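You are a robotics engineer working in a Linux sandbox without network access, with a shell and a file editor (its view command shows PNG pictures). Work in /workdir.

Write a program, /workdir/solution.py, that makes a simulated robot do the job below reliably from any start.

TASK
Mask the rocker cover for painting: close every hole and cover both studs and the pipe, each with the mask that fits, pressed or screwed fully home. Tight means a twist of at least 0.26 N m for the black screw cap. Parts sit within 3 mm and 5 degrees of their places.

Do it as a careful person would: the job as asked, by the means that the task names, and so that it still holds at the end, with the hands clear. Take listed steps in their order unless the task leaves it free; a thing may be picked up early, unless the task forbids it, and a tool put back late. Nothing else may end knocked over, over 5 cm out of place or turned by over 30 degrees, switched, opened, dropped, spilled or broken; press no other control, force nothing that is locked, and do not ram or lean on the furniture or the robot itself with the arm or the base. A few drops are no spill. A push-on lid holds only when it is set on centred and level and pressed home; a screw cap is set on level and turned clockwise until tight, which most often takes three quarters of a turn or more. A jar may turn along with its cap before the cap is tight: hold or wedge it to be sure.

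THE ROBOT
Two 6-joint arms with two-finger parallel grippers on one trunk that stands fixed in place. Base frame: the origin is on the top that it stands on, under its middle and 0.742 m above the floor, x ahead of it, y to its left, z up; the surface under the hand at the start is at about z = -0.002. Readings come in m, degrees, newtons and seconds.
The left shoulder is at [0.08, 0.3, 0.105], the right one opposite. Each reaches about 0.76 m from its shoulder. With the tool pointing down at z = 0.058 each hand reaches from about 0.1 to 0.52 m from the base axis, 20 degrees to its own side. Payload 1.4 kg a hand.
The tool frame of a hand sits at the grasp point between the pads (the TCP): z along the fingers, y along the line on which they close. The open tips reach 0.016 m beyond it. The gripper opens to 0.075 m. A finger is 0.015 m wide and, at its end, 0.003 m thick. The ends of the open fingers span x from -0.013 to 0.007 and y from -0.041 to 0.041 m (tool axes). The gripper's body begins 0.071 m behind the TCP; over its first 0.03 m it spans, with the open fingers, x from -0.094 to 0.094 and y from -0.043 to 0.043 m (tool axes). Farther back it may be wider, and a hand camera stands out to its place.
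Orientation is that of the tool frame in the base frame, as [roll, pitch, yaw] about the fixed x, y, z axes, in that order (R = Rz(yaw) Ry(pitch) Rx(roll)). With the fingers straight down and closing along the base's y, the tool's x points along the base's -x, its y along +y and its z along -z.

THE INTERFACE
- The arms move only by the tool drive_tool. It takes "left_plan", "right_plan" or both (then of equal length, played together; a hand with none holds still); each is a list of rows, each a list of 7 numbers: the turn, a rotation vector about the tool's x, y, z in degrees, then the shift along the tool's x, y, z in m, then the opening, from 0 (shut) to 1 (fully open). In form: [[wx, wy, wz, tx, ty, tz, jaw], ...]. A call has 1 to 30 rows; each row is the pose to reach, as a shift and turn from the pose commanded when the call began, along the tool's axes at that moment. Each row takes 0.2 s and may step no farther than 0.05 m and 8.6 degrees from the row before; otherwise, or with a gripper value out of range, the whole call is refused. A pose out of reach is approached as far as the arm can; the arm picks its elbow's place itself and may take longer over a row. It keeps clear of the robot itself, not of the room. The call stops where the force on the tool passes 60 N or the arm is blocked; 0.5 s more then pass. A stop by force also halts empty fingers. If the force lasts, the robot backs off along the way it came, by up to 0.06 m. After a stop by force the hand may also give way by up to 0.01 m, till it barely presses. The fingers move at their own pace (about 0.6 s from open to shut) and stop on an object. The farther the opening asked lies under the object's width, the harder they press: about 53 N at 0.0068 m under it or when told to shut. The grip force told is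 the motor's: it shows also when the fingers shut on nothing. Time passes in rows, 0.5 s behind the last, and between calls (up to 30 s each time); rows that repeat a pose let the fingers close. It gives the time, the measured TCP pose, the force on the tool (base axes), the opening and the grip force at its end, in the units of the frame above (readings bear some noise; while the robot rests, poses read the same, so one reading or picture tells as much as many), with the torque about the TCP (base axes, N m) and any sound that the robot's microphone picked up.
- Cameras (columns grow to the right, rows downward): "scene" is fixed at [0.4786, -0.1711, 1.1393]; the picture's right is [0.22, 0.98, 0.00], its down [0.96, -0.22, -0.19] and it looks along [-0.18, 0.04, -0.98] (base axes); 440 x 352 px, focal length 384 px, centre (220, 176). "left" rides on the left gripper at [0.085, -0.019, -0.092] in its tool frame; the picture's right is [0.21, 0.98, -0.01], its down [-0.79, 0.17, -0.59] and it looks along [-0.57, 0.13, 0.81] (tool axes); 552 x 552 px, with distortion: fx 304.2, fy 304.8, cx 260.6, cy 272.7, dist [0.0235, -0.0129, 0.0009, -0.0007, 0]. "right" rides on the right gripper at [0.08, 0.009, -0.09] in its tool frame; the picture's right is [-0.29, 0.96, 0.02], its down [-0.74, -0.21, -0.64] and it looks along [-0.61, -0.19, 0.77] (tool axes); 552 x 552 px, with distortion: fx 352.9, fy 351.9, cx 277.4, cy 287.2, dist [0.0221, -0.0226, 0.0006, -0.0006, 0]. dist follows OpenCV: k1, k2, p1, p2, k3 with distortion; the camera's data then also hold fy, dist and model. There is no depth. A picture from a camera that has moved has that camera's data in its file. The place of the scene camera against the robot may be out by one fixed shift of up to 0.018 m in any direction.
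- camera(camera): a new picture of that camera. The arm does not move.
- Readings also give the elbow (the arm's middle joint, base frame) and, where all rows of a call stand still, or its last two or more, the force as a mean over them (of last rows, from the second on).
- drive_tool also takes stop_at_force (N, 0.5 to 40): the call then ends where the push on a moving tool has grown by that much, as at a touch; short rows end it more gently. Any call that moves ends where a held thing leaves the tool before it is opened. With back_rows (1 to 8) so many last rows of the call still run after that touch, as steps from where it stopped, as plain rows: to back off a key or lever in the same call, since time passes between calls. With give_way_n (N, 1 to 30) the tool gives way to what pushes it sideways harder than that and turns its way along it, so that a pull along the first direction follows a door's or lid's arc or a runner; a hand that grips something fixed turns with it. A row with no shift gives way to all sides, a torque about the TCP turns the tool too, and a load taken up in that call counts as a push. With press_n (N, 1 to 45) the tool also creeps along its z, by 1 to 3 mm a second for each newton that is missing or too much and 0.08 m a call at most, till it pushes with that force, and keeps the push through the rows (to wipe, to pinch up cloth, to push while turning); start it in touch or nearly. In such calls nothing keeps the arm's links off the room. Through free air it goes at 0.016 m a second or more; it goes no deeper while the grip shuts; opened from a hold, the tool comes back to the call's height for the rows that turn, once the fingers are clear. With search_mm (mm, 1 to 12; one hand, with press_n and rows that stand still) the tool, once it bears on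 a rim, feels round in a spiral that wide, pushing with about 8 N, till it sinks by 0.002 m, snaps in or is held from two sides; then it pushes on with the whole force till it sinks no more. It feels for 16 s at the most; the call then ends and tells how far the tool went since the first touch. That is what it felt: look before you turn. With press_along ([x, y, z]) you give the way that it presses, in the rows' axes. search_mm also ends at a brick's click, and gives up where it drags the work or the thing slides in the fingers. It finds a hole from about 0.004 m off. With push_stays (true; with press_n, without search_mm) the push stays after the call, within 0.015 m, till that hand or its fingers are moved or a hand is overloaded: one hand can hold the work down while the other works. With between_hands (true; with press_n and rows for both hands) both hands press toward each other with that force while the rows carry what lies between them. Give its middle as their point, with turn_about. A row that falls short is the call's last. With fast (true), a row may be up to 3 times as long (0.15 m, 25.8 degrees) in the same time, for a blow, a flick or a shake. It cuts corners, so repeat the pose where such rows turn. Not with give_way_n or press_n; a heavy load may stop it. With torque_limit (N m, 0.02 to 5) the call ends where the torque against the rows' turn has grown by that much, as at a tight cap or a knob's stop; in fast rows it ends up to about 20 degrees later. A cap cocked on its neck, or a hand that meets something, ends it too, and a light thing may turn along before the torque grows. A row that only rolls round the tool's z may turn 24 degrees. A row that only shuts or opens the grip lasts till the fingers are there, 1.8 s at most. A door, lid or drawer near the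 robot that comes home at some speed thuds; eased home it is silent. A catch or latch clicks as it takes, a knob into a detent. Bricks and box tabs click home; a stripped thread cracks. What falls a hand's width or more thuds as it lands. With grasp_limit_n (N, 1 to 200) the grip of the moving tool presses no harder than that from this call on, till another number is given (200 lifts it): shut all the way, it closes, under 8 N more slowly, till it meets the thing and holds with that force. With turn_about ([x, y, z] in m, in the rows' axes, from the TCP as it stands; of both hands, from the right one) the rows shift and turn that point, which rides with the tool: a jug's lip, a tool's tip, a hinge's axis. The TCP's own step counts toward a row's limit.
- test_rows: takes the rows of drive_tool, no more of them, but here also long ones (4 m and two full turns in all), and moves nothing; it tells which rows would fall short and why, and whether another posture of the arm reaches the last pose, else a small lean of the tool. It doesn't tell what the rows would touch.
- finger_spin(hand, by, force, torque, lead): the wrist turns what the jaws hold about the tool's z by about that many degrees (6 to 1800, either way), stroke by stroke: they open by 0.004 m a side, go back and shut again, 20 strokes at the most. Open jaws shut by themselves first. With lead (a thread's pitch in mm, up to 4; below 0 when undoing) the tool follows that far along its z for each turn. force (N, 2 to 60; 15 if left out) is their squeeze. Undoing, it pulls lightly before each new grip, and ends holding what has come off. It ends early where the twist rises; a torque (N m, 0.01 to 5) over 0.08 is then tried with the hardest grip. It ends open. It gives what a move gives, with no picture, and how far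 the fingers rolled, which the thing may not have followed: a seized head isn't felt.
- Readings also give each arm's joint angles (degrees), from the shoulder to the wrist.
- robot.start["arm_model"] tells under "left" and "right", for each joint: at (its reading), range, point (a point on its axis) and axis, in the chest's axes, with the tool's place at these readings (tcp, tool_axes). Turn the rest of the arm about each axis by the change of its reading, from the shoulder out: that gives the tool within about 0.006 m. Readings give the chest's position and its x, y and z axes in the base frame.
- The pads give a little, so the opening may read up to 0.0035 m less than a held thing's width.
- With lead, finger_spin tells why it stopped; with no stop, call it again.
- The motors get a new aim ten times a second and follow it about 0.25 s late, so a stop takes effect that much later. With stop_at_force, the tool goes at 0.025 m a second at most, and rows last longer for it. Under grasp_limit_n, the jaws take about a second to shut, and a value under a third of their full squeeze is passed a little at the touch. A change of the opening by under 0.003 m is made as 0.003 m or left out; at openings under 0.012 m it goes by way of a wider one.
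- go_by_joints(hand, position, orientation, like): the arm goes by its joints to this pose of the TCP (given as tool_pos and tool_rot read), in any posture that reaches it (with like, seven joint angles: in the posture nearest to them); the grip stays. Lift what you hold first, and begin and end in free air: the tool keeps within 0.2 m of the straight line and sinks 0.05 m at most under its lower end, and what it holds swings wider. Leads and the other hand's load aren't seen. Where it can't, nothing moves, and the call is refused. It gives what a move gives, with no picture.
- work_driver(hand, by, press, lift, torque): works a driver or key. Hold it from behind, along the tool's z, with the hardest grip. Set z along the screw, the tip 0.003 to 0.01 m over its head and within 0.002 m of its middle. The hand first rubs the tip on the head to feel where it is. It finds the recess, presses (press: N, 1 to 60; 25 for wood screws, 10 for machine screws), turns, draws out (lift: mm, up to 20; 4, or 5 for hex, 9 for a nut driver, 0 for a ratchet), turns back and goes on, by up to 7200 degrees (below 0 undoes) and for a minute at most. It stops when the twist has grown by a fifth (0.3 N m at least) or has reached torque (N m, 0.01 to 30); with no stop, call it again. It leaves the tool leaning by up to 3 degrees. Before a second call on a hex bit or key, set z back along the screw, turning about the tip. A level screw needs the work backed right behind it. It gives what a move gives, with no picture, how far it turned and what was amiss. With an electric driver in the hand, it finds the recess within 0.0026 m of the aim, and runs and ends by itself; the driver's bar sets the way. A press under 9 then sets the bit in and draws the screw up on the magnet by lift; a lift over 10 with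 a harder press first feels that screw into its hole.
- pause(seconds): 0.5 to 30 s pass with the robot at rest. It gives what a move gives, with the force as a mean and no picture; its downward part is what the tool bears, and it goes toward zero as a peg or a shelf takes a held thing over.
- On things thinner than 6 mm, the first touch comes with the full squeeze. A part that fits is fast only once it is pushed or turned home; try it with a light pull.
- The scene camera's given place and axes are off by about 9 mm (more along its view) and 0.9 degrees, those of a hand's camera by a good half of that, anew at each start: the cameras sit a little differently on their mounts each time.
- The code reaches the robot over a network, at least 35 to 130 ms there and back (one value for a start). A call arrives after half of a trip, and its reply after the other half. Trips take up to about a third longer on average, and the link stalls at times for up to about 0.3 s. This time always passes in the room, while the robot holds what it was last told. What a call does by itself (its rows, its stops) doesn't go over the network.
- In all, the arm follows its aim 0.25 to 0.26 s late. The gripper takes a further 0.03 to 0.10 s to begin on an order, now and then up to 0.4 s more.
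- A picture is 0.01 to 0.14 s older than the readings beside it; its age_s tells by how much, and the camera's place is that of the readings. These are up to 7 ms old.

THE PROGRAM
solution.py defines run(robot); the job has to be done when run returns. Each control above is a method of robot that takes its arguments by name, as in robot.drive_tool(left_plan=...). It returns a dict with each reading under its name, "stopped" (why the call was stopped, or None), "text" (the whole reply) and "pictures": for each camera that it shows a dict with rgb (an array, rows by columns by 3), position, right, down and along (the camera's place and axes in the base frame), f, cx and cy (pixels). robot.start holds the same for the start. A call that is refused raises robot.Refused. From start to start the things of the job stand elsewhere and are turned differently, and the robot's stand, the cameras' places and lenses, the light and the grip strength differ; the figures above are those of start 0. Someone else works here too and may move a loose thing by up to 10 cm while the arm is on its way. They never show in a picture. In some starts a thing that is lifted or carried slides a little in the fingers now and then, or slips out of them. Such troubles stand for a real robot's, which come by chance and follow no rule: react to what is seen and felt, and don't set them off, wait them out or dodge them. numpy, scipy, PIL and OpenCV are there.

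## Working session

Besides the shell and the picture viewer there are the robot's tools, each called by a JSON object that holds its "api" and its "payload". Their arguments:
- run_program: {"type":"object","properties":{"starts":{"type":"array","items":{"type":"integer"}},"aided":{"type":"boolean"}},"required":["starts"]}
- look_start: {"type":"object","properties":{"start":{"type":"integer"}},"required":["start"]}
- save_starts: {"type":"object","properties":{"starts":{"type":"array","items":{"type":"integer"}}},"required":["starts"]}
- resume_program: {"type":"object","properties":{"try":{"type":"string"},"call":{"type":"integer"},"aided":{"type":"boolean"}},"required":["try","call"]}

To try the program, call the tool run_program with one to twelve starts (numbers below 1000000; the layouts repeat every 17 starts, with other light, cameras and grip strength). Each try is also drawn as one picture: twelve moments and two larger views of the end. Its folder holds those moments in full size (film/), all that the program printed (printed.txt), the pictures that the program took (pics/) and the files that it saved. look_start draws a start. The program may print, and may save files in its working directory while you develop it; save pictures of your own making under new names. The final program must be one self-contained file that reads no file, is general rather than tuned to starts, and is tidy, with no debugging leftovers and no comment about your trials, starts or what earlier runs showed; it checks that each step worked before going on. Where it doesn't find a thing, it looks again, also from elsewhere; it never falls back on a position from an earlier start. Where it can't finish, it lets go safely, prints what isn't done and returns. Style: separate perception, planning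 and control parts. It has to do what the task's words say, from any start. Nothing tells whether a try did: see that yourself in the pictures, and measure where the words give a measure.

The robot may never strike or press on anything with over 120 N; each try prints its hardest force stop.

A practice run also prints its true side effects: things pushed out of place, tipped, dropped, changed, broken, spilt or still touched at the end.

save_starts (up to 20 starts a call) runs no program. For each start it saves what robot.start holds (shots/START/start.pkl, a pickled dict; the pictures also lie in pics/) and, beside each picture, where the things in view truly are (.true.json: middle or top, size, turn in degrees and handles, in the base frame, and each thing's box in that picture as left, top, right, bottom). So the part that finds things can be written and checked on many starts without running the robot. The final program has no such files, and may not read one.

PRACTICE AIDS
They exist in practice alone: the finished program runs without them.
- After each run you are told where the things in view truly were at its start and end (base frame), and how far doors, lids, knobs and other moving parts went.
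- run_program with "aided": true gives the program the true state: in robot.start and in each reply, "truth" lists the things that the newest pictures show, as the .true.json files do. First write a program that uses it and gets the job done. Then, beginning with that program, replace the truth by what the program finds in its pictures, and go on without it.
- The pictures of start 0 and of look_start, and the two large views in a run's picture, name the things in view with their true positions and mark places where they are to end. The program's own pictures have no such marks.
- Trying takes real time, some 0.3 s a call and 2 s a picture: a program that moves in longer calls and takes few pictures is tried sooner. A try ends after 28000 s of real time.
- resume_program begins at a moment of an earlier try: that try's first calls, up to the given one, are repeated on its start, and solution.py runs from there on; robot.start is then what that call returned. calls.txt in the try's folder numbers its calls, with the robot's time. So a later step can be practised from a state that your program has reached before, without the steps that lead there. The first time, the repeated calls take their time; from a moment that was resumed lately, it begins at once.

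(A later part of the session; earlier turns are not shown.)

```bash
cd /workdir && cat src/30_planning.py src/35_grasps.py
```

```text
# ======================================================================================
# Planning
# ======================================================================================

class Setback(Exception):
    """A step could not be planned or did not work."""


class Barred(Setback):
    """There is no way to a posture; a new plan will avoid it."""


def link_balls(model, q):
    """Balls that fill upper arm and forearm."""
    frames = link_frames(model.true_joints(q))
    links = [np.array([(0, 0, z, 45 * MM) for z in np.linspace(*span, 5)]) for span in ((0.13, UPPER_ARM), (0.05, FOREARM))]
    return np.concatenate([moved_balls(model.base() @ frame, link) for frame, link in zip(frames, links)], -2)


@dataclass
class Space:
    """The room as one arm meets it: blocks, the other arm's and its load's balls, barred postures."""
    model: ArmModel
    blocks: list
    other: np.ndarray
    load: np.ndarray
    barred: list

    def bar_cost(self, q):
        return sum((8 * np.exp(-(norm((q - each) * [1, 1, 1, 1, 1, 0.5]) / (16 * DEG)) ** 2) for each in self.barred), 0 * q[..., 0])

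    def hand(self, opening):
        return np.vstack([hand_balls(opening, self.model.mount()[:3, 3]), self.load])

    def balls(self, q, opening):
        return np.concatenate([moved_balls(self.model.tool(q), self.hand(opening)), link_balls(self.model, q)], -2)

    def clearance(self, q, opening):
        """Least free gap round the arm in each of these postures."""
        if not len(q):
            return np.zeros(0)
        balls = self.balls(q, opening)
        gaps = (free_distance(self.blocks, balls) - balls[..., 3]).min(-1)
        gaps = np.minimum(gaps, ball_gaps(balls[:, :-10], balls[:, -10:-5]))
        return np.minimum(gaps, ball_gaps(balls, self.other)) if len(self.other) else gaps

    def routes(self, start, goal, opening, random):
        """Series of postures that lead from start to goal through free air, best first."""
        ends = self.clearance(np.array([start, goal]), opening) - 2 * MM

        def shortfall(postures):
            legs = [np.linspace(a, b, 2 + int(np.abs(b - a).max() / (2.5 * DEG))) for a, b in zip(postures, postures[1:])]
            path = np.vstack(legs)
            run = np.r_[0, np.cumsum(norm(np.diff(forward(path)[:, :3, 3], axis=0)))]
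            wanted = np.minimum(np.minimum(ends[0] + 0.15 * run, ends[1] + 0.15 * (run[-1] - run)), ROUTE_MARGIN)
            return (wanted - self.clearance(path, opening)).max()

        def detours():
            yield []
            for lift, shares in itertools.product((5, 10, 18, 30, 45), ((0.5,), (0.2, 0.8), (0.0, 1.0))):
                yield [start + (goal - start) * share - np.array([0, 0.7, 0.7, 0, 0, 0]) * lift * DEG for share in shares]
            for _ in range(60):
                yield [end + random.normal([0, -15, -15, 0, 0, 0], 20) * DEG for end in (start, goal)]

        narrow = []
        for detour in detours():
            detour = [np.clip(q, np.maximum(JOINT_LOW, [-3, -3, 0.55, -3, -3, -3]), JOINT_HIGH) for q in detour]
            lack = shortfall([start, *detour, goal])
            if lack <= 0:
                yield [*detour, goal]
            elif lack < ROUTE_MARGIN / 2:
                narrow.append((lack, [*detour, goal]))
        yield from (route for _, route in sorted(narrow, key=lambda entry: entry[0]))


ROUTE_MARGIN = 22 * MM
JOINT_MARGIN = 2.5 * DEG


def viewpoints(space, target, opening, random, distances, elevations, margin=25 * MM, count=1500):
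    """Postures from which the hand's camera sees a point, clear of the fingers."""
    elevation, azimuth = random.uniform(*elevations, count) * DEG, random.uniform(0, 2 * np.pi, count)
    cameras = (shift(*target) @ turn("z", azimuth) @ turn("y", np.pi / 2 + elevation)
               @ shift(z=-random.uniform(*distances, count)) @ turn("z", random.uniform(0, 2 * np.pi, count))
               @ turn("y", random.uniform(-12, 12, count) * DEG) @ turn("x", -random.uniform(20, 27, count) * DEG))
    q = space.model.joints(cameras @ inverse(space.model.mount()))
    q = q[(joint_room(q) > JOINT_MARGIN) & in_sight(space.blocks, cameras[:, :3, 3], target, 8 * MM)][:250]
    return q[space.clearance(q, opening) > margin]


def varied_tour(postures, start, count):
    """Some of the postures, as unlike each other as can be, in a short order."""
    chosen = []
    for _ in range(min(count, len(postures))):
        differences = (postures[:, None] - np.array(chosen or [postures.mean(0)])) * [2, 1, 1, 1, 1, 0.6]
        chosen.append(postures[norm(differences).min(1).argmax()])
    tour = [start]
    while chosen:
        tour.append(chosen.pop(norm(np.array(chosen) - tour[-1]).argmin()))
    return tour[1:]


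FINGER_GAP = 7 * MM
APPROACH = 35 * MM
HOVER = 14 * MM
PRESS_FORCE = 48.0
SIDEWAYS = 52 * DEG
PITCHES = np.arange(-40, 101, 10) * DEG
YAWS = np.arange(0, 360, 10) * DEG


@dataclass
class Grasps:
    """Ways to grip a mask, with the tool's poses in the mask's frame. An index gives some or one."""
    pose: np.ndarray
    width: np.ndarray
    spin: np.ndarray
    pitch: np.ndarray
    part: np.ndarray
    opening: np.ndarray
    cost: np.ndarray

    def __getitem__(self, index):
        return Grasps(*(values[index] for values in vars(self).values()))

    def priced(self, cost):
        """Those that stay possible with this further cost, cheapest first."""
        total = self.cost + cost
        return replace(self, cost=total)[np.argsort(total)[:np.isfinite(total).sum()]]


def all_grasps(kind):
    rows, pad = [], shift(*-PAD_MIDDLE)
    for hold in kind.holds:
        for (spin, width), pitch in itertools.product(hold.widths, PITCHES):
            pose = shift(*hold.middle) @ turn("z", spin) @ turn("y", np.pi * (hold.part == TOP) - pitch) @ pad
            cost = 1.5 * pitch ** 2 if hold.part == TOP else 0.5 * (pitch - 80 * DEG) ** 2
            rows.append((pose, width, spin, pitch, hold.part, width + 2 * FINGER_GAP, cost + (width > hold.widths[0][1])))
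    for spin, side in itertools.product(YAWS, (-1, 1)):
        pose = shift(*kind.middle + kind.tip) @ turn("z", spin) @ turn("x", side * np.pi / 2) @ pad
        rows.append((pose, kind.height, spin, 0.0, ENDS, kind.height + 2 * FINGER_GAP, 0.0))
    return Grasps(*map(np.array, zip(*rows)))


def posture_cost(q):
    """Low for postures with room in all joints and the tool near upright; infinite if out of reach."""
    room = joint_room(q)
    cost = 0.8 * np.exp(-np.maximum(room, 0) / (6 * DEG)) + 2 * (1 + np.cos(q[..., 1:4].sum(-1)) * np.cos(q[..., 4])) + 0.04 * q[..., 5] ** 2
    return np.where(room > JOINT_MARGIN, cost, np.inf)


def crowding_cost(gaps, least):
    return np.where(gaps > least, 2.5 * np.exp(-np.maximum(gaps, least) / (3 * MM)), np.inf)


def approach_cost(space, tools, starts, openings, least=0.5 * MM, limit=400):
    """Cost of moving straight from the starts to these tool poses; infinite where it can't be done."""
    q = space.model.joints(np.array([tools, starts]))
    cost = posture_cost(q).mean(0) + np.nan_to_num(space.bar_cost(q[1]))
    cost[np.argsort(cost)[limit:]] = np.inf
    openings = np.broadcast_to(openings, cost.shape)
    for opening in np.unique(openings):
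        gaps = np.full(len(cost), 1.0)
        for share in (0.0, 0.3, 1.0):
            live = np.isfinite(cost) & (openings == opening) & (gaps > least)
            gaps[live] = np.minimum(gaps[live], space.clearance((q[0] + share * (q[1] - q[0]))[live], opening))
        cost += crowding_cost(gaps, least)
    return cost


def pick_grasps(space, kind, pose):
    """The grasps by which this arm can take a resting mask."""
    grasps = all_grasps(kind)
    grasps = grasps[(pose @ grasps.pose)[:, 2, 2] < -0.6]
    tools = pose @ grasps.pose
    wide, narrow = (approach_cost(space, tools, tools @ shift(z=-APPROACH), grasps.opening - less) for less in (0, FINGER_GAP))
    is_tight = narrow + 2.5 < wide
    return replace(grasps, opening=grasps.opening - FINGER_GAP * is_tight).priced(np.minimum(wide, narrow + 2.5))


def press_aim(q, point, force, sideways=(0, 0), twist=0.0):
    """Commanded angles at which the soft joints stay in posture q while a point of the tool presses down."""
    return q + np.r_[sideways, -force, 0, 0, twist] @ jacobian(q, point) / JOINT_STIFFNESS


def press_limit(q, point):
    """The hardest push that the arm can give in this posture."""
    forces = np.arange(PRESS_FORCE + 1)
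    aims = q + np.outer(forces, press_aim(q, point, 1.0) - q)
    return np.max(forces[(joint_room(aims) > 0) & (np.abs(aims - q).max(1) < 27 * DEG)], initial=0)


def seating(space, seat, held, opening, near=None):
    """Cost and home pose of the best way to seat a mask that sits at `held` in the tool frame."""
    homes = seat.home @ turn("z", YAWS[:1] if seat.kind.is_keyed and opening else YAWS)
    tools = homes @ inverse(held)
    q = space.model.joints(tools)
    cost = approach_cost(space, tools, shift(z=seat.kind.depth + HOVER) @ tools, opening, limit=20)
    for index in np.flatnonzero(np.isfinite(cost)):
        cost[index] += 0.12 * (PRESS_FORCE - press_limit(q[index], held[:3, 3]))
        cost[index] += 0.0 if near is None else 0.3 * norm(q[index] - near)
    return cost.min(), homes[cost.argmin()] if np.isfinite(cost.min()) else None


def seating_costs(space, seat, grasps):
    """Cost of seating a mask with each of these grasps."""
    costs = {}
    keys = list(zip(grasps.part, grasps.pitch, grasps.spin * (not seat.kind.is_round)))
    for index, key in enumerate(keys):
        if key[0] == TOP and key[1] < SIDEWAYS and key not in costs:
            costs[key] = seating(space, seat, inverse(grasps.pose[index]), grasps.width[index] + 2 * FINGER_GAP)[0]
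    return np.array([costs.get(key, np.inf) for key in keys])


def pressing(space, seat, near):
    """Cost, tool pose and touching point of the best way to press a mask home with shut fingers."""
    options = []
    for pitch in PITCHES[PITCHES < SIDEWAYS]:
        touch = np.array([np.interp(pitch, [-0.01, 0.01], FINGER_SECTIONS[0, 2:0:-1]), 0, FINGER_SECTIONS[0, 0]])
        held = shift(*touch) @ turn("y", pitch - np.pi) @ shift(z=-seat.kind.height)
        cost, home = seating(space, seat, held, 0.0, near)
        if home is not None:
            options.append((cost + pitch ** 2, shift(*0.7 * seat.home[:3, :3] @ seat.kind.tip) @ home @ inverse(held), touch))
    return min(options, key=lambda option: option[0], default=(np.inf, None, None))


def screwing(space, seat):
    """Tool pose at which to grip a screw cap, and how far to turn it so that it can be gripped again."""
    grasps = all_grasps(seat.kind)
    grasps = grasps[(grasps.part == TOP) & (np.abs(grasps.pitch) < 25 * DEG) & (grasps.width == grasps.width.min())]
    tools = seat.home @ turn("z", -YAWS) @ grasps.pose[:, None]
    flat = tools.reshape(-1, 4, 4)
    free = np.isfinite(approach_cost(space, flat, shift(z=12 * MM) @ flat, grasps.opening[0])).reshape(len(tools), -1)
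    runs = np.cumprod([np.roll(free, -step, 1) for step in range(len(YAWS))], 0).sum(0) - 1
    strokes = [max((step for step in range(run + 1) if runs[:, step].max() >= 3), default=0) for run in runs[:, 0]]
    best = np.argmax(np.minimum(strokes, 6) - 10 * np.abs(grasps.pitch) - 10 * np.equal(strokes, 0))
    return tools[best, 0], YAWS[strokes[best]], free.mean()


def handover(giver, taker, held, width, grasps, random):
    """Pose in the air at which one arm can pass a mask to the other, and the grasp to take it by."""
    givers_hand = moved_balls(inverse(held), hand_balls(width + FINGER_GAP, giver.model.mount()[:3, 3]))
    takers_hand = hand_balls(grasps.opening.min(), taker.model.mount()[:3, 3])
    grasps = grasps.priced(2 * crowding_cost(ball_gaps(moved_balls(grasps.pose, takers_hand), givers_hand) - 2 * MM, 0.0))[:80]
    count = 1500
    places = random.uniform([0.2, -0.12, 0.1], [0.4, 0.12, 0.17], (count, 3))
    outward = np.arctan2(*(places - giver.model.base()[:3, 3]).T[1::-1])
    swing, lean, roll = random.uniform([-50, 10, -115], [50, 80, 115], (count, 3)).T * DEG
    tools = shift(*places.T) @ turn("z", outward) @ turn("y", np.pi - lean) @ turn("x", swing) @ turn("z", roll)
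    giving = approach_cost(giver, tools, tools @ shift(z=-APPROACH), width + 2 * FINGER_GAP, 20 * MM, count) + 8 * places[:, 2]
    poses, giving = (tools @ held)[np.isfinite(giving)], giving[np.isfinite(giving)]
    tools = poses[:, None] @ grasps.pose
    ends, starts = (taker.model.joints(tools @ shift(z=-back)) for back in (0, APPROACH))
    cost = giving[:, None] + grasps.cost + np.maximum(posture_cost(ends), posture_cost(starts)) + np.nan_to_num(taker.bar_cost(starts))
    for i, j in zip(*np.unravel_index(np.argsort(cost, axis=None)[:min(60, np.isfinite(cost).sum())], cost.shape)):
        beside = replace(taker, other=giver.balls(giver.model.joints(poses[i] @ inverse(held)), width))
        if beside.clearance(starts[i, j][None], grasps.opening[j]) > 10 * MM:
            return poses[i], grasps[j]
    raise Setback("no way to hand it over")


def grip_of(kind, held):
    """The part by which the fingers hold a mask, and the angle from its axis to theirs."""
    if abs(held[1, 2]) > 0.7:
        return ENDS, 0.0
    is_high = apply(inverse(held), PAD_MIDDLE[None])[0, 2] > kind.height / 2
    return TOP if is_high else FOOT, np.arctan2(-held[0, 2], -held[2, 2])


class Planner:
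    """Chooses a mask's way to its seat: straight, from hand to hand, or by way of a better place."""

    HANDOVER_COST, RELAY_COST = 3.0, 14.0

    def __init__(self, cell):
        self.cell, self.bench = cell, cell.bench

    def seat_bias(self, arm, seat):
        """Each arm leaves to the other the seats that lie on the other's side."""
        return 8 * INWARD[arm.hand] * (seat.point[1] - self.bench.cover[1, 3]) + seat.failures

    def finishing_costs(self, arm, kind, grasps, without=()):
        costs = [seating_costs(self.cell.space(arm, (seat, *without), alone=True), seat, grasps) + self.seat_bias(arm, seat)
                 for seat in self.bench.open_seats(kind, without)]
        return np.min([np.full(len(grasps.cost), np.inf), *costs], 0)

    def taking_grasps(self, arm, kind, part=TOP, without=()):
        grasps = all_grasps(kind)
        grasps = grasps[grasps.part == part]
        return grasps.priced(self.finishing_costs(arm, kind, grasps, without) if part == TOP else 0.0)

    def pick(self, kind, pose, without=()):
        """Cost, arm and grasp of the best way to take a mask at this pose."""
        options, passing = [], {}

        def passing_cost(taker):
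            if taker not in passing:
                passing[taker] = np.min(self.taking_grasps(taker, kind, TOP, without).cost, initial=np.inf)
            return self.HANDOVER_COST + passing[taker]

        for arm in self.cell.arms:
            grasps = pick_grasps(self.cell.space(arm, without, alone=True), kind, pose)
            if len(grasps.cost):
                further = self.finishing_costs(arm, kind, grasps, without)
                sideways = (grasps.part == TOP) & (grasps.pitch > SIDEWAYS)
                for is_passed, taker in ((grasps.part == FOOT, self.cell.other(arm)), (sideways, arm)):
                    if is_passed.any():
                        further[is_passed] = passing_cost(taker)
                grasp = grasps.priced(np.minimum(further, self.RELAY_COST))[0]
                options.append((grasp.cost, arm, grasp))
        return min(options, key=lambda option: option[0], default=(np.inf, None, None))

    def seat(self, arm):
        """Seat and home pose for the mask that the arm holds; the pose is None if it reaches none."""
        options = [(*seating(self.cell.space(arm, (seat,), alone=True), seat, arm.held, arm.width + 2 * FINGER_GAP, arm.q), seat)
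                   for seat in self.bench.open_seats(arm.load)]
        _, home, seat = min(options, key=lambda option: option[0] + self.seat_bias(arm, option[2]), default=(0, None, None))
        return seat, home

    def resting_place(self, arm, count=4000):
        """Tool pose at which to set the held mask down, upright or lying, so that it can be taken well."""
        kind, space, random = arm.load, self.cell.space(arm, alone=True), self.cell.random
        pitch = grip_of(kind, arm.held)[1]
        attitude = turn("y", np.pi - (pitch if abs(pitch) < SIDEWAYS else np.clip(pitch - np.sign(pitch) * np.pi / 2, -1, 1)))
        hand = moved_balls(attitude, space.hand(arm.width))
        height = max(-apply(attitude @ arm.held, kind.points)[:, 2].min(), 2 * MM - (hand[:, 2] - hand[:, 3]).min())
        spots = random.uniform([0.03, -0.6, 0.0], [0.55, 0.6, 0.0], (count, 3))
        spots = spots[block_distances(space.blocks, spots)[0].min(1) > kind.radius + 18 * MM]
        tools = shift(*(spots + height * UP).T) @ turn("z", random.uniform(0, 2 * np.pi, len(spots))) @ attitude
        cost = approach_cost(space, tools, shift(z=APPROACH) @ tools, arm.width + 2 * FINGER_GAP, limit=count)
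        tools, cost = tools[np.isfinite(cost)], cost[np.isfinite(cost)]
        if not len(tools):
            raise Setback("no place to set it down")
        handy = [np.argsort(cost + 25 * np.abs(norm((tools - each.model.base())[:, :2, 3]) - 0.3))[:3] for each in self.cell.arms]
        return tools[min(np.concatenate(handy), key=lambda index: cost[index] + min(self.pick(kind, tools[index] @ arm.held)[0], 50))]
```

```bash
cd /workdir && cat src/40_control.py src/50_task.py
```

```text
# ======================================================================================
# Control
# ======================================================================================

class Stopped(Setback):
    """The robot ended a move early."""


class Arm:
    """Drives one arm. It keeps count of the commanded joint angles, since the soft joints
    rest short of them, and learns by how much they do so in each direction."""

    ROW_SHIFT, ROW_TURN, ROWS_PER_CALL = 45 * MM, 8 * DEG, 21
    SETTLING_ROWS = 3

    def __init__(self, robot, readings, hand):
        self.robot, self.readings, self.hand = robot, readings, hand
        self.root = ARM_ROOTS[hand]
        self.model = ArmModel(self.root, inverse(self.read_pose) @ reported_pose(self.picture()))
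        self.aim, self.jaw = self.q, self.opening
        self.play = np.outer([-1, 1], [0.35, 1.1, 0.8, 0.6, 0.8, 0.75]) * DEG
        self.correction = np.eye(4)
        self.load = self.held = self.width = None
        self.heard, self.team, self.barred = "", [self], []

    # Readings

    def reading(self, name):
        return np.array(self.readings[f"{self.hand}_{name}"], float)

    @property
    def read_pose(self):
        rotation = Rotation.from_euler("xyz", self.reading("tool_rot"), degrees=True)
        return to_pose(np.r_[self.reading("tool_pos"), rotation.as_rotvec()])

    @property
    def q(self):
        return solve_joints(inverse(self.root) @ self.read_pose)

    @property
    def opening(self):
        return float(self.reading("opening"))

    @property
    def tool(self):
        """The tool's true pose, as far as it is known."""
        return self.model.tool(self.q, self.aim - self.q) @ self.correction

    def joints(self, tool):
        return self.model.joints(tool @ inverse(self.correction), self.aim - self.q)

    def picture(self):
        return self.robot.camera(camera=self.hand)["pictures"][self.hand]

    # Moves

    def plan(self, aims):
        """Rows for these commanded angles, as drive_tool takes them."""
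        twists = to_twist(inverse(forward(self.aim)) @ forward(np.array(aims)))
        rows = np.c_[twists[:, 3:] / DEG, twists[:, :3], np.full(len(aims), min(self.jaw / FULL_OPENING, 1.0))]
        return {f"{self.hand}_plan": rows.tolist()}

    def steps(self, aims, pace):
        """Commanded angles, one for each row, that lead through these postures."""
        rows = [self.aim]
        for aim in aims:
            if not np.isfinite(aim).all():
                raise Setback("out of reach")
            aim = np.clip(aim, JOINT_LOW, JOINT_HIGH)
            poses = forward(np.linspace(rows[-1], aim, 21))
            twists = to_twist(inverse(poses[:-1]) @ poses[1:]) * 20 / pace
            count = max(norm(twists[:, :3]).max() / self.ROW_SHIFT, norm(twists[:, 3:]).max() / self.ROW_TURN)
            rows += list(np.linspace(rows[-1], aim, int(count) + 2)[1:])
        return rows[1:]

    def can_travel(self, postures):
        """Whether the robot's own guard lets the arm through these postures."""
        rows = self.steps(self.led_through(postures), 1.0)
        rows = rows[::-1][::1 + len(rows) // 30][::-1]
        text = self.robot.test_rows(**self.plan(rows))["text"]
        if "would meet" in text: trace("test", text[text.index("(") + 1:][:75])  # DEV
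        return "would meet" not in text

    def command(self, aims, pace=1.0, rest=SETTLING_ROWS, **options):
        """Send the commanded angles through these postures."""
        rows = self.steps(aims, pace)
        rows += ([self.aim] + rows)[-1:] * rest
        for batch in np.array_split(rows, 1 + (len(rows) - 1) // self.ROWS_PER_CALL):
            reply = self.note(self.robot.drive_tool(**self.plan(batch), **options))
            self.aim = batch[-1]
            if reply["stopped"] or "out of reach" in reply["text"]:
                trace("stopped", reply["stopped"], [line for line in reply["text"].split("\n") if "reach" in line])  # DEV
                if "left the tool" in (reply["stopped"] or ""):
                    self.load = None
                for arm in self.team:
                    arm.regain_aim()
                raise Stopped(reply["stopped"] or "the arm fell short")

    def note(self, reply):
        self.readings.update(reply)
        self.heard += str(reply.get("heard") or "")
        return reply

    def regain_aim(self):
        """After a stop the commanded pose is unknown: command the present one anew."""
        self.aim = self.q
        try:
            self.note(self.robot.go_by_joints(
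                hand=self.hand, position=self.reading("tool_pos").tolist(),
                orientation=self.reading("tool_rot").tolist(), like=self.reading("joint angles").tolist()))
        except self.robot.Refused as refusal:
            print(f"The {self.hand} arm keeps its aim: {refusal}")

    def led(self, goal):
        """Commanded angles that bring the joints to `goal` in spite of their play."""
        change = goal - self.q
        return np.where(np.abs(change) < 0.04 * DEG, self.aim, goal + np.where(change > 0, self.play[1], self.play[0]))

    def led_through(self, postures):
        if len(postures) == 1:
            return [self.led(postures[0])]
        return postures + np.where(postures[-1] > postures[-2], self.play[1], self.play[0])

    def travel(self, postures, pace=1.0):
        """Go through postures in free air and come to rest in the last."""
        before = ([self.q] + list(postures))[-2]
        self.command(self.led_through(postures), pace)
        if np.abs(self.aim - self.q).max() > 4 * DEG:
            trace("lag", (self.aim - self.q) / DEG, self.reading("contact_force"))  # DEV
            self.regain_aim()
            return
        moved = np.outer([-1, 1], self.q - before) > 0.15 * DEG
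        self.play = np.where(moved, 0.6 * self.play + 0.4 * np.clip(self.aim - self.q, -2.5 * DEG, 2.5 * DEG), self.play)

    def reach(self, tool, tolerance=np.inf, pace=0.5):
        """Move to a near pose, and again while the tool is farther from it than the tolerance."""
        for _ in range(3):
            self.travel([self.joints(tool)], pace)
            if norm((self.tool - tool)[:3, 3]) < tolerance:
                break

    def place_of(self, point):
        return apply(self.tool, point[None])[0]

    def trim(self, point, target, axis, tolerance):
        """Bring a point of the tool onto a line by the two light wrist joints."""
        across = np.linalg.svd(axis[None])[2][1:]
        for attempt in range(8):
            miss = across @ (target - self.place_of(point))
            if norm(miss) < tolerance * (1 + attempt / 8):
                return
            change = np.zeros(6)
            change[3:5] = np.linalg.lstsq(across @ jacobian(self.q, point)[:3, 3:5], miss, rcond=0.1)[0]
            lead = np.clip(np.sign(change) * (self.aim - self.q), 0.45 * DEG, 1.2 * DEG)
            aim = self.q + np.clip(0.9 * change, -4 * DEG, 4 * DEG) + np.sign(change) * lead
            self.command([np.where(np.abs(change) > 2.2 * tolerance, aim, self.aim)], rest=1)

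    def lower(self, point, level):
        """Move a point of the tool down to a level or until it is held up.

        Only the shoulder turns, so that the other joints stick and the aim sideways is kept."""
        for step in range(5):
            before, aim = self.q, self.aim.copy()
            angle = (level - self.place_of(point)[2]) / jacobian(before, point)[2, 1]
            if angle < 0.3 * DEG:
                return
            aim[1] = max(aim[1], before[1] + self.play[1, 1]) + np.clip(angle, 0.7 * DEG, (1.1 if step else 1.6) * DEG)
            self.command([aim], 0.15, rest=1)
            if step and self.q[1] - before[1] < 0.45 * DEG:
                return

    def raised(self, tool, height):
        """A pose above this one, as upright as the arm's reach allows."""
        axis = np.cross(unit(tool[:3, 3] - self.model.base()[:3, 3]), UP)
        for lean in np.array([0, 3, 6, 10, 15, 25]) * DEG:
            goal = shift(z=height) @ turned_about(tool, tool[:3, 3], axis * lean)
            if joint_room(self.joints(goal)) > 0.5 * DEG:
                return goal
        return shift(z=height) @ tool

    def rise(self, height):
        self.reach(self.raised(self.tool, height))

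    def relax(self):
        """Take the strain out of the joints."""
        self.command([self.q], 0.5, rest=1)

    def set_jaw(self, opening, **options):
        self.jaw = opening
        self.command([], rest=5, **options)

    def release(self):
        self.load = None
        self.set_jaw(self.width + 2 * FINGER_GAP, grasp_limit_n=200)


class Cell:
    """Both arms and the cameras: moves clear of what is known, and looks that add to it."""

    def __init__(self, robot):
        self.robot, self.random = robot, np.random.default_rng(0)
        readings = dict(robot.start)
        self.arms = [Arm(robot, readings, hand) for hand in HANDS]
        for arm in self.arms:
            arm.team = self.arms
        self.calibration = self.bench = self.scene_pose = None
        self.rough_blocks = [block(shift(0.33), 0.14, 0.48, 0.08), block(shift(0.3), 0.45, 0.85, 0.05)]
        self.greys = {}

    def other(self, arm):
        return self.arms[arm is self.arms[0]]

    # Moving

    def space(self, arm, without=(), alone=False):
        blocks = self.bench.blocks(without) if self.bench else self.rough_blocks + stand_blocks(ARM_ROOTS.values())
        load = np.zeros((0, 4)) if arm.load is None or alone else moved_balls(arm.held, arm.load.balls)
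        other = self.other(arm)
        return Space(arm.model, blocks, [] if alone else self.space(other, alone=True).balls(other.q, other.opening), load, arm.barred)

    def go(self, arm, q, *onward):
        """Travel to a posture from which the arm can go onward; the other arm makes way if it must."""
        opening, other = max(arm.jaw, arm.opening), self.other(arm)
        space = self.space(arm)
        if other.load is None and ball_gaps(space.balls(np.linspace(arm.q, q, 12)[3:], opening), space.other).min() < 80 * MM:
            self.park(other)
        self.travel(arm, q, *onward)

    def travel(self, arm, q, *onward):
        arm.correction = np.eye(4)
        for route in itertools.islice(self.space(arm).routes(arm.q, q, max(arm.jaw, arm.opening), self.random), 8):
            if arm.can_travel([*route, *onward]):
                return arm.travel(route)
        arm.barred.append(q)
        raise Barred("no free way")

    def approach(self, arm, start, tool, opening=None):
        """Travel to the start of a short move to a tool pose. Empty fingers open as wide as there is room."""
        q = arm.model.joints(np.array([start, tool]))
        if not np.isfinite(q).all():
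            raise Setback("out of reach")
        if opening is not None:
            wider = [each for each in (40 * MM, 55 * MM) if self.space(arm).clearance(q[:1], each) > 5 * MM]
            arm.jaw = max([opening, *wider])
        self.go(arm, *q)

    def park(self, arm, outward=20):
        q = np.array([-outward * INWARD[arm.hand], -20, 88, 70, 0, 0]) * DEG
        if np.abs(q - arm.q).max() > 5 * DEG:
            self.travel(arm, q)

    def go_viewing(self, arm, point, distances=(0.16, 0.26), elevations=(38, 65), without=()):
        """Travel to the nearest posture that shows a point."""
        other = self.other(arm)
        space = self.space(arm, without, alone=other.load is None)
        for stretch in (0.0, 0.1, 0.3):
            q = viewpoints(space, point, max(arm.jaw, arm.opening), self.random, np.add(distances, [0, stretch]),
                           np.minimum(np.add(elevations, [0, 100 * stretch]), 88))
            eyes = (arm.model.tool(q) @ arm.model.mount())[:, :3, 3]
            cost = np.abs(q - arm.q) @ [1, 1, 1, 0.5, 0.5, 0.5] + 10 * norm(eyes - point) + space.bar_cost(q)
            cost += np.where(self.space(arm, alone=True).clearance(q, arm.jaw) > 15 * MM, 0, np.inf)
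            if np.isfinite(cost).any():
                return self.go(arm, q[cost.argmin()])
        raise Setback("no place to look from")

    def get_clear(self, arm):
        """Draw a hand back from whatever it is near, and note if it has lost its load."""
        if arm.load and arm.opening < 0.3 * arm.width:
            arm.load = None
        if arm.load is None and arm.jaw < arm.opening - 2 * MM:
            arm.set_jaw(arm.opening + 2 * FINGER_GAP, grasp_limit_n=200)
        space = self.space(arm)
        if ball_gaps(space.balls(arm.q, arm.opening), space.other) < 15 * MM:
            arm.reach(arm.tool @ shift(z=-25 * MM))
        elif space.clearance(arm.q[None], arm.opening) < 8 * MM:
            arm.rise(APPROACH)
        if arm.load is None and arm.jaw == 0:
            arm.set_jaw(40 * MM, grasp_limit_n=200)
            self.look(arm)

    # Looking

    def hide_arm(self, view, arm, border):
        solids = [apply(arm.tool, solid) for solid in gripper_solids(arm.opening)]
        if norm(view.eye - (arm.tool @ arm.model.mount())[:3, 3]) > 0.03:
            ball = lathe((550, -850), (1000, 0), (550, 850), count=8)
            solids += [centre[:3] + ball * centre[3] for centre in self.space(arm, alone=True).balls(arm.q, arm.opening)[-15:]]
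        view.hide([solid for solid in solids if (apply(inverse(view.pose), solid)[:, 2] > 0.01).all()], border)

    def sight_cover(self, view, rims):
        """Lines of sight to the cover's holes in a view whose pose is only roughly known."""
        for pose, pairing in match_pattern(view, rims, COVER_HOLES * self.calibration.scale, 12 * MM, 0.25):
            misfit = to_twist(inverse(self.calibration.cover) @ pose)
            if np.sum(pairing >= 0) >= 3 and norm(misfit[:2]) < 0.1 and abs(misfit[5]) < 15 * DEG:
                sights = sight_holes(view, rims, self.calibration.holes, pairing, pose_spread(20, 4 if view.eye[2] < 0.6 else 0.9))
                return sights if np.isfinite(sights[:, 0]).sum() >= 4 else None
        return None

    def take_in(self, camera, view, rims):
        grey = self.bench.cover_grey(view)
        if grey is not None:
            self.greys.setdefault(camera, []).append(grey[:2])
            view.grey[2] = grey[2]
        view.grey[:2] = np.median(self.greys.get(camera, [view.grey[:2]]), 0)
        if all(arm.load is None for arm in self.arms):
            self.bench.note_boards(view, rims)
            self.bench.note_masks(view)
        return view

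    def look(self, arm, past_other_hand=False):
        """A picture from a hand. The cover's open holes in it tell where the hand truly is."""
        view, calibration = View(arm.picture()), self.calibration
        view.pose = arm.tool @ arm.model.mount()
        for each in [arm] if past_other_hand else self.arms:
            self.hide_arm(view, each, 3)
        rims, holes = find_rims(view), calibration.holes
        if len(rims):
            centres, suits = rims_on_levels(view, rims, holes)
            misses = np.where(suits, norm(centres - holes[:, :3]), np.inf)
            sights = sight_holes(view, rims, holes, np.where(misses.min(0) < 7 * MM, misses.argmin(0), -1), pose_spread(1.2, 0.25))
            if np.isfinite(sights).any():
                calibration.add_view(arm.hand, arm.q, arm.aim - arm.q, view, sights)
                calibration.fit_arm(arm.hand)
                arm.correction = inverse(arm.model.tool(arm.q, arm.aim - arm.q)) @ view.pose @ inverse(arm.model.mount())
                view.slack = 0.3 * MM
        return self.take_in(arm.hand, view, rims)

    def look_over_scene(self):
        view = View(self.robot.camera(camera="scene")["pictures"]["scene"])
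        if self.scene_pose is None and self.sight_cover(view, find_rims(view)) is not None:
            self.scene_pose = view.pose
        view.pose, view.doubt = (view.pose, 35 * MM) if self.scene_pose is None else (self.scene_pose, 6 * MM)
        for arm in self.arms:
            self.hide_arm(view, arm, 3)
        return self.take_in("scene", view, find_rims(view))

    def look_from_above(self, outward):
        for arm in self.arms:
            self.park(arm, outward)
        self.look_over_scene()

    def look_around(self, point):
        arm = min(self.arms, key=lambda arm: abs(norm((point - arm.model.base()[:3, 3])[:2]) - 0.3))
        arm.jaw = FULL_OPENING
        self.go_viewing(arm, point + (self.bench.floor_under(point, 0.04) + 0.04) * UP, (0.27, 0.33), (60, 88))
        self.look(arm)

    def look_at_boards(self):
        """The boards stand beyond the cover's ends."""
        for side in (-1, 1):
            point = self.bench.on_cover(340 * side)[:3, 3]
            places = [pose[:3, 3] for pose, _ in self.bench.boards if norm(pose[:3, 3] - point) < 0.25]
            self.look_around((places + [point])[0])

    def searches(self):
        """Looks, as a method and its argument, that go over the whole bench."""
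        spots = np.array(list(itertools.product((0.05, 0.25, 0.47), np.linspace(-0.6, 0.6, 7), [0.0])))
        spots = spots[block_distances(self.bench.stand[2:], spots)[0].min(1) > 0.03]
        spots = spots[np.argsort(norm(spots - self.bench.cover[:3, 3]))]
        for outward in (80, 20, 130):
            yield self.look_from_above, outward
        for spot in spots:
            yield self.look_around, spot

    # Getting to know the place

    def find_cover(self):
        def views():
            for outward in (80, 20, 130):
                for arm in self.arms:
                    self.park(arm, outward)
                yield View(self.robot.camera(camera="scene")["pictures"]["scene"])
            for side, arm in itertools.product((0.1, 0.25, 0.0, 0.18, 0.35), self.arms):
                self.go_viewing(arm, np.array([0.33, -side * INWARD[arm.hand], 0.1]), (0.27, 0.35), (50, 85))
                yield View(arm.picture())

        for view in views():
            for pose, pairing in match_pattern(view, find_rims(view), COVER_HOLES, 9 * MM, 0.2)[:1]:
                if np.sum(pairing >= 0) >= 5 and pairing[4:8].max() >= 0:
                    return pose
        raise Setback("the rocker cover is not to be seen")

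    def calibrate(self):
        """Look at the cover from many postures to learn the arms' errors and the size of the things."""
        cover = self.find_cover()
        self.rough_blocks[0] = block(cover, 0.21, 0.1, 0.08)
        calibration = self.calibration = Calibration({arm.hand: arm.model for arm in self.arms}, cover, 1.0)
        taken = []
        for arm in self.arms:
            arm.jaw, views = FULL_OPENING, []
            middle = cover[:3, 3] + [0, -0.02 * INWARD[arm.hand], 0.09]
            for count in (11, 5, 5, 5):
                if len(calibration.records[arm.hand]) < 9:
                    postures = viewpoints(self.space(arm), middle, arm.jaw, self.random, (0.17, 0.3), (35, 85), 35 * MM)
                    for q in varied_tour(postures, arm.q, count):
                        with contextlib.suppress(Setback):
                            self.go(arm, q)
                        views.append(View(arm.picture()))
                        sights = self.sight_cover(views[-1], find_rims(views[-1]))
                        if sights is not None:
                            calibration.add_view(arm.hand, arm.q, arm.aim - arm.q, views[-1], sights)
                            taken.append((arm, arm.q, views[-1]))
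            tips = (FINGER_APEX + [0, arm.opening / 2, 0]) * [[1, -1, 1], [1, 1, 1]]
            lines = apply(inverse(arm.model.mount()), np.stack([tips, tips - 0.02 * UP], 1))
            pixels = find_fingertips(views, views[0].to_pixels(lines))
            if pixels is not None:
                calibration.fingertips[arm.hand] = tips, views[0].to_local(pixels)[:, :2]
            self.park(arm, 80)
        calibration.fit_all()
        self.bench = Bench(cover, calibration.scale, [arm.model.base() for arm in self.arms])
        self.look_over_scene()
        for arm, q, view in taken:
            view.pose = arm.model.tool(q) @ arm.model.mount()
            view.hide([apply(arm.model.tool(q), solid) for solid in gripper_solids(arm.opening)], 6)
            self.hide_arm(view, self.other(arm), 3)
            self.take_in(arm.hand, view, find_rims(view))
```

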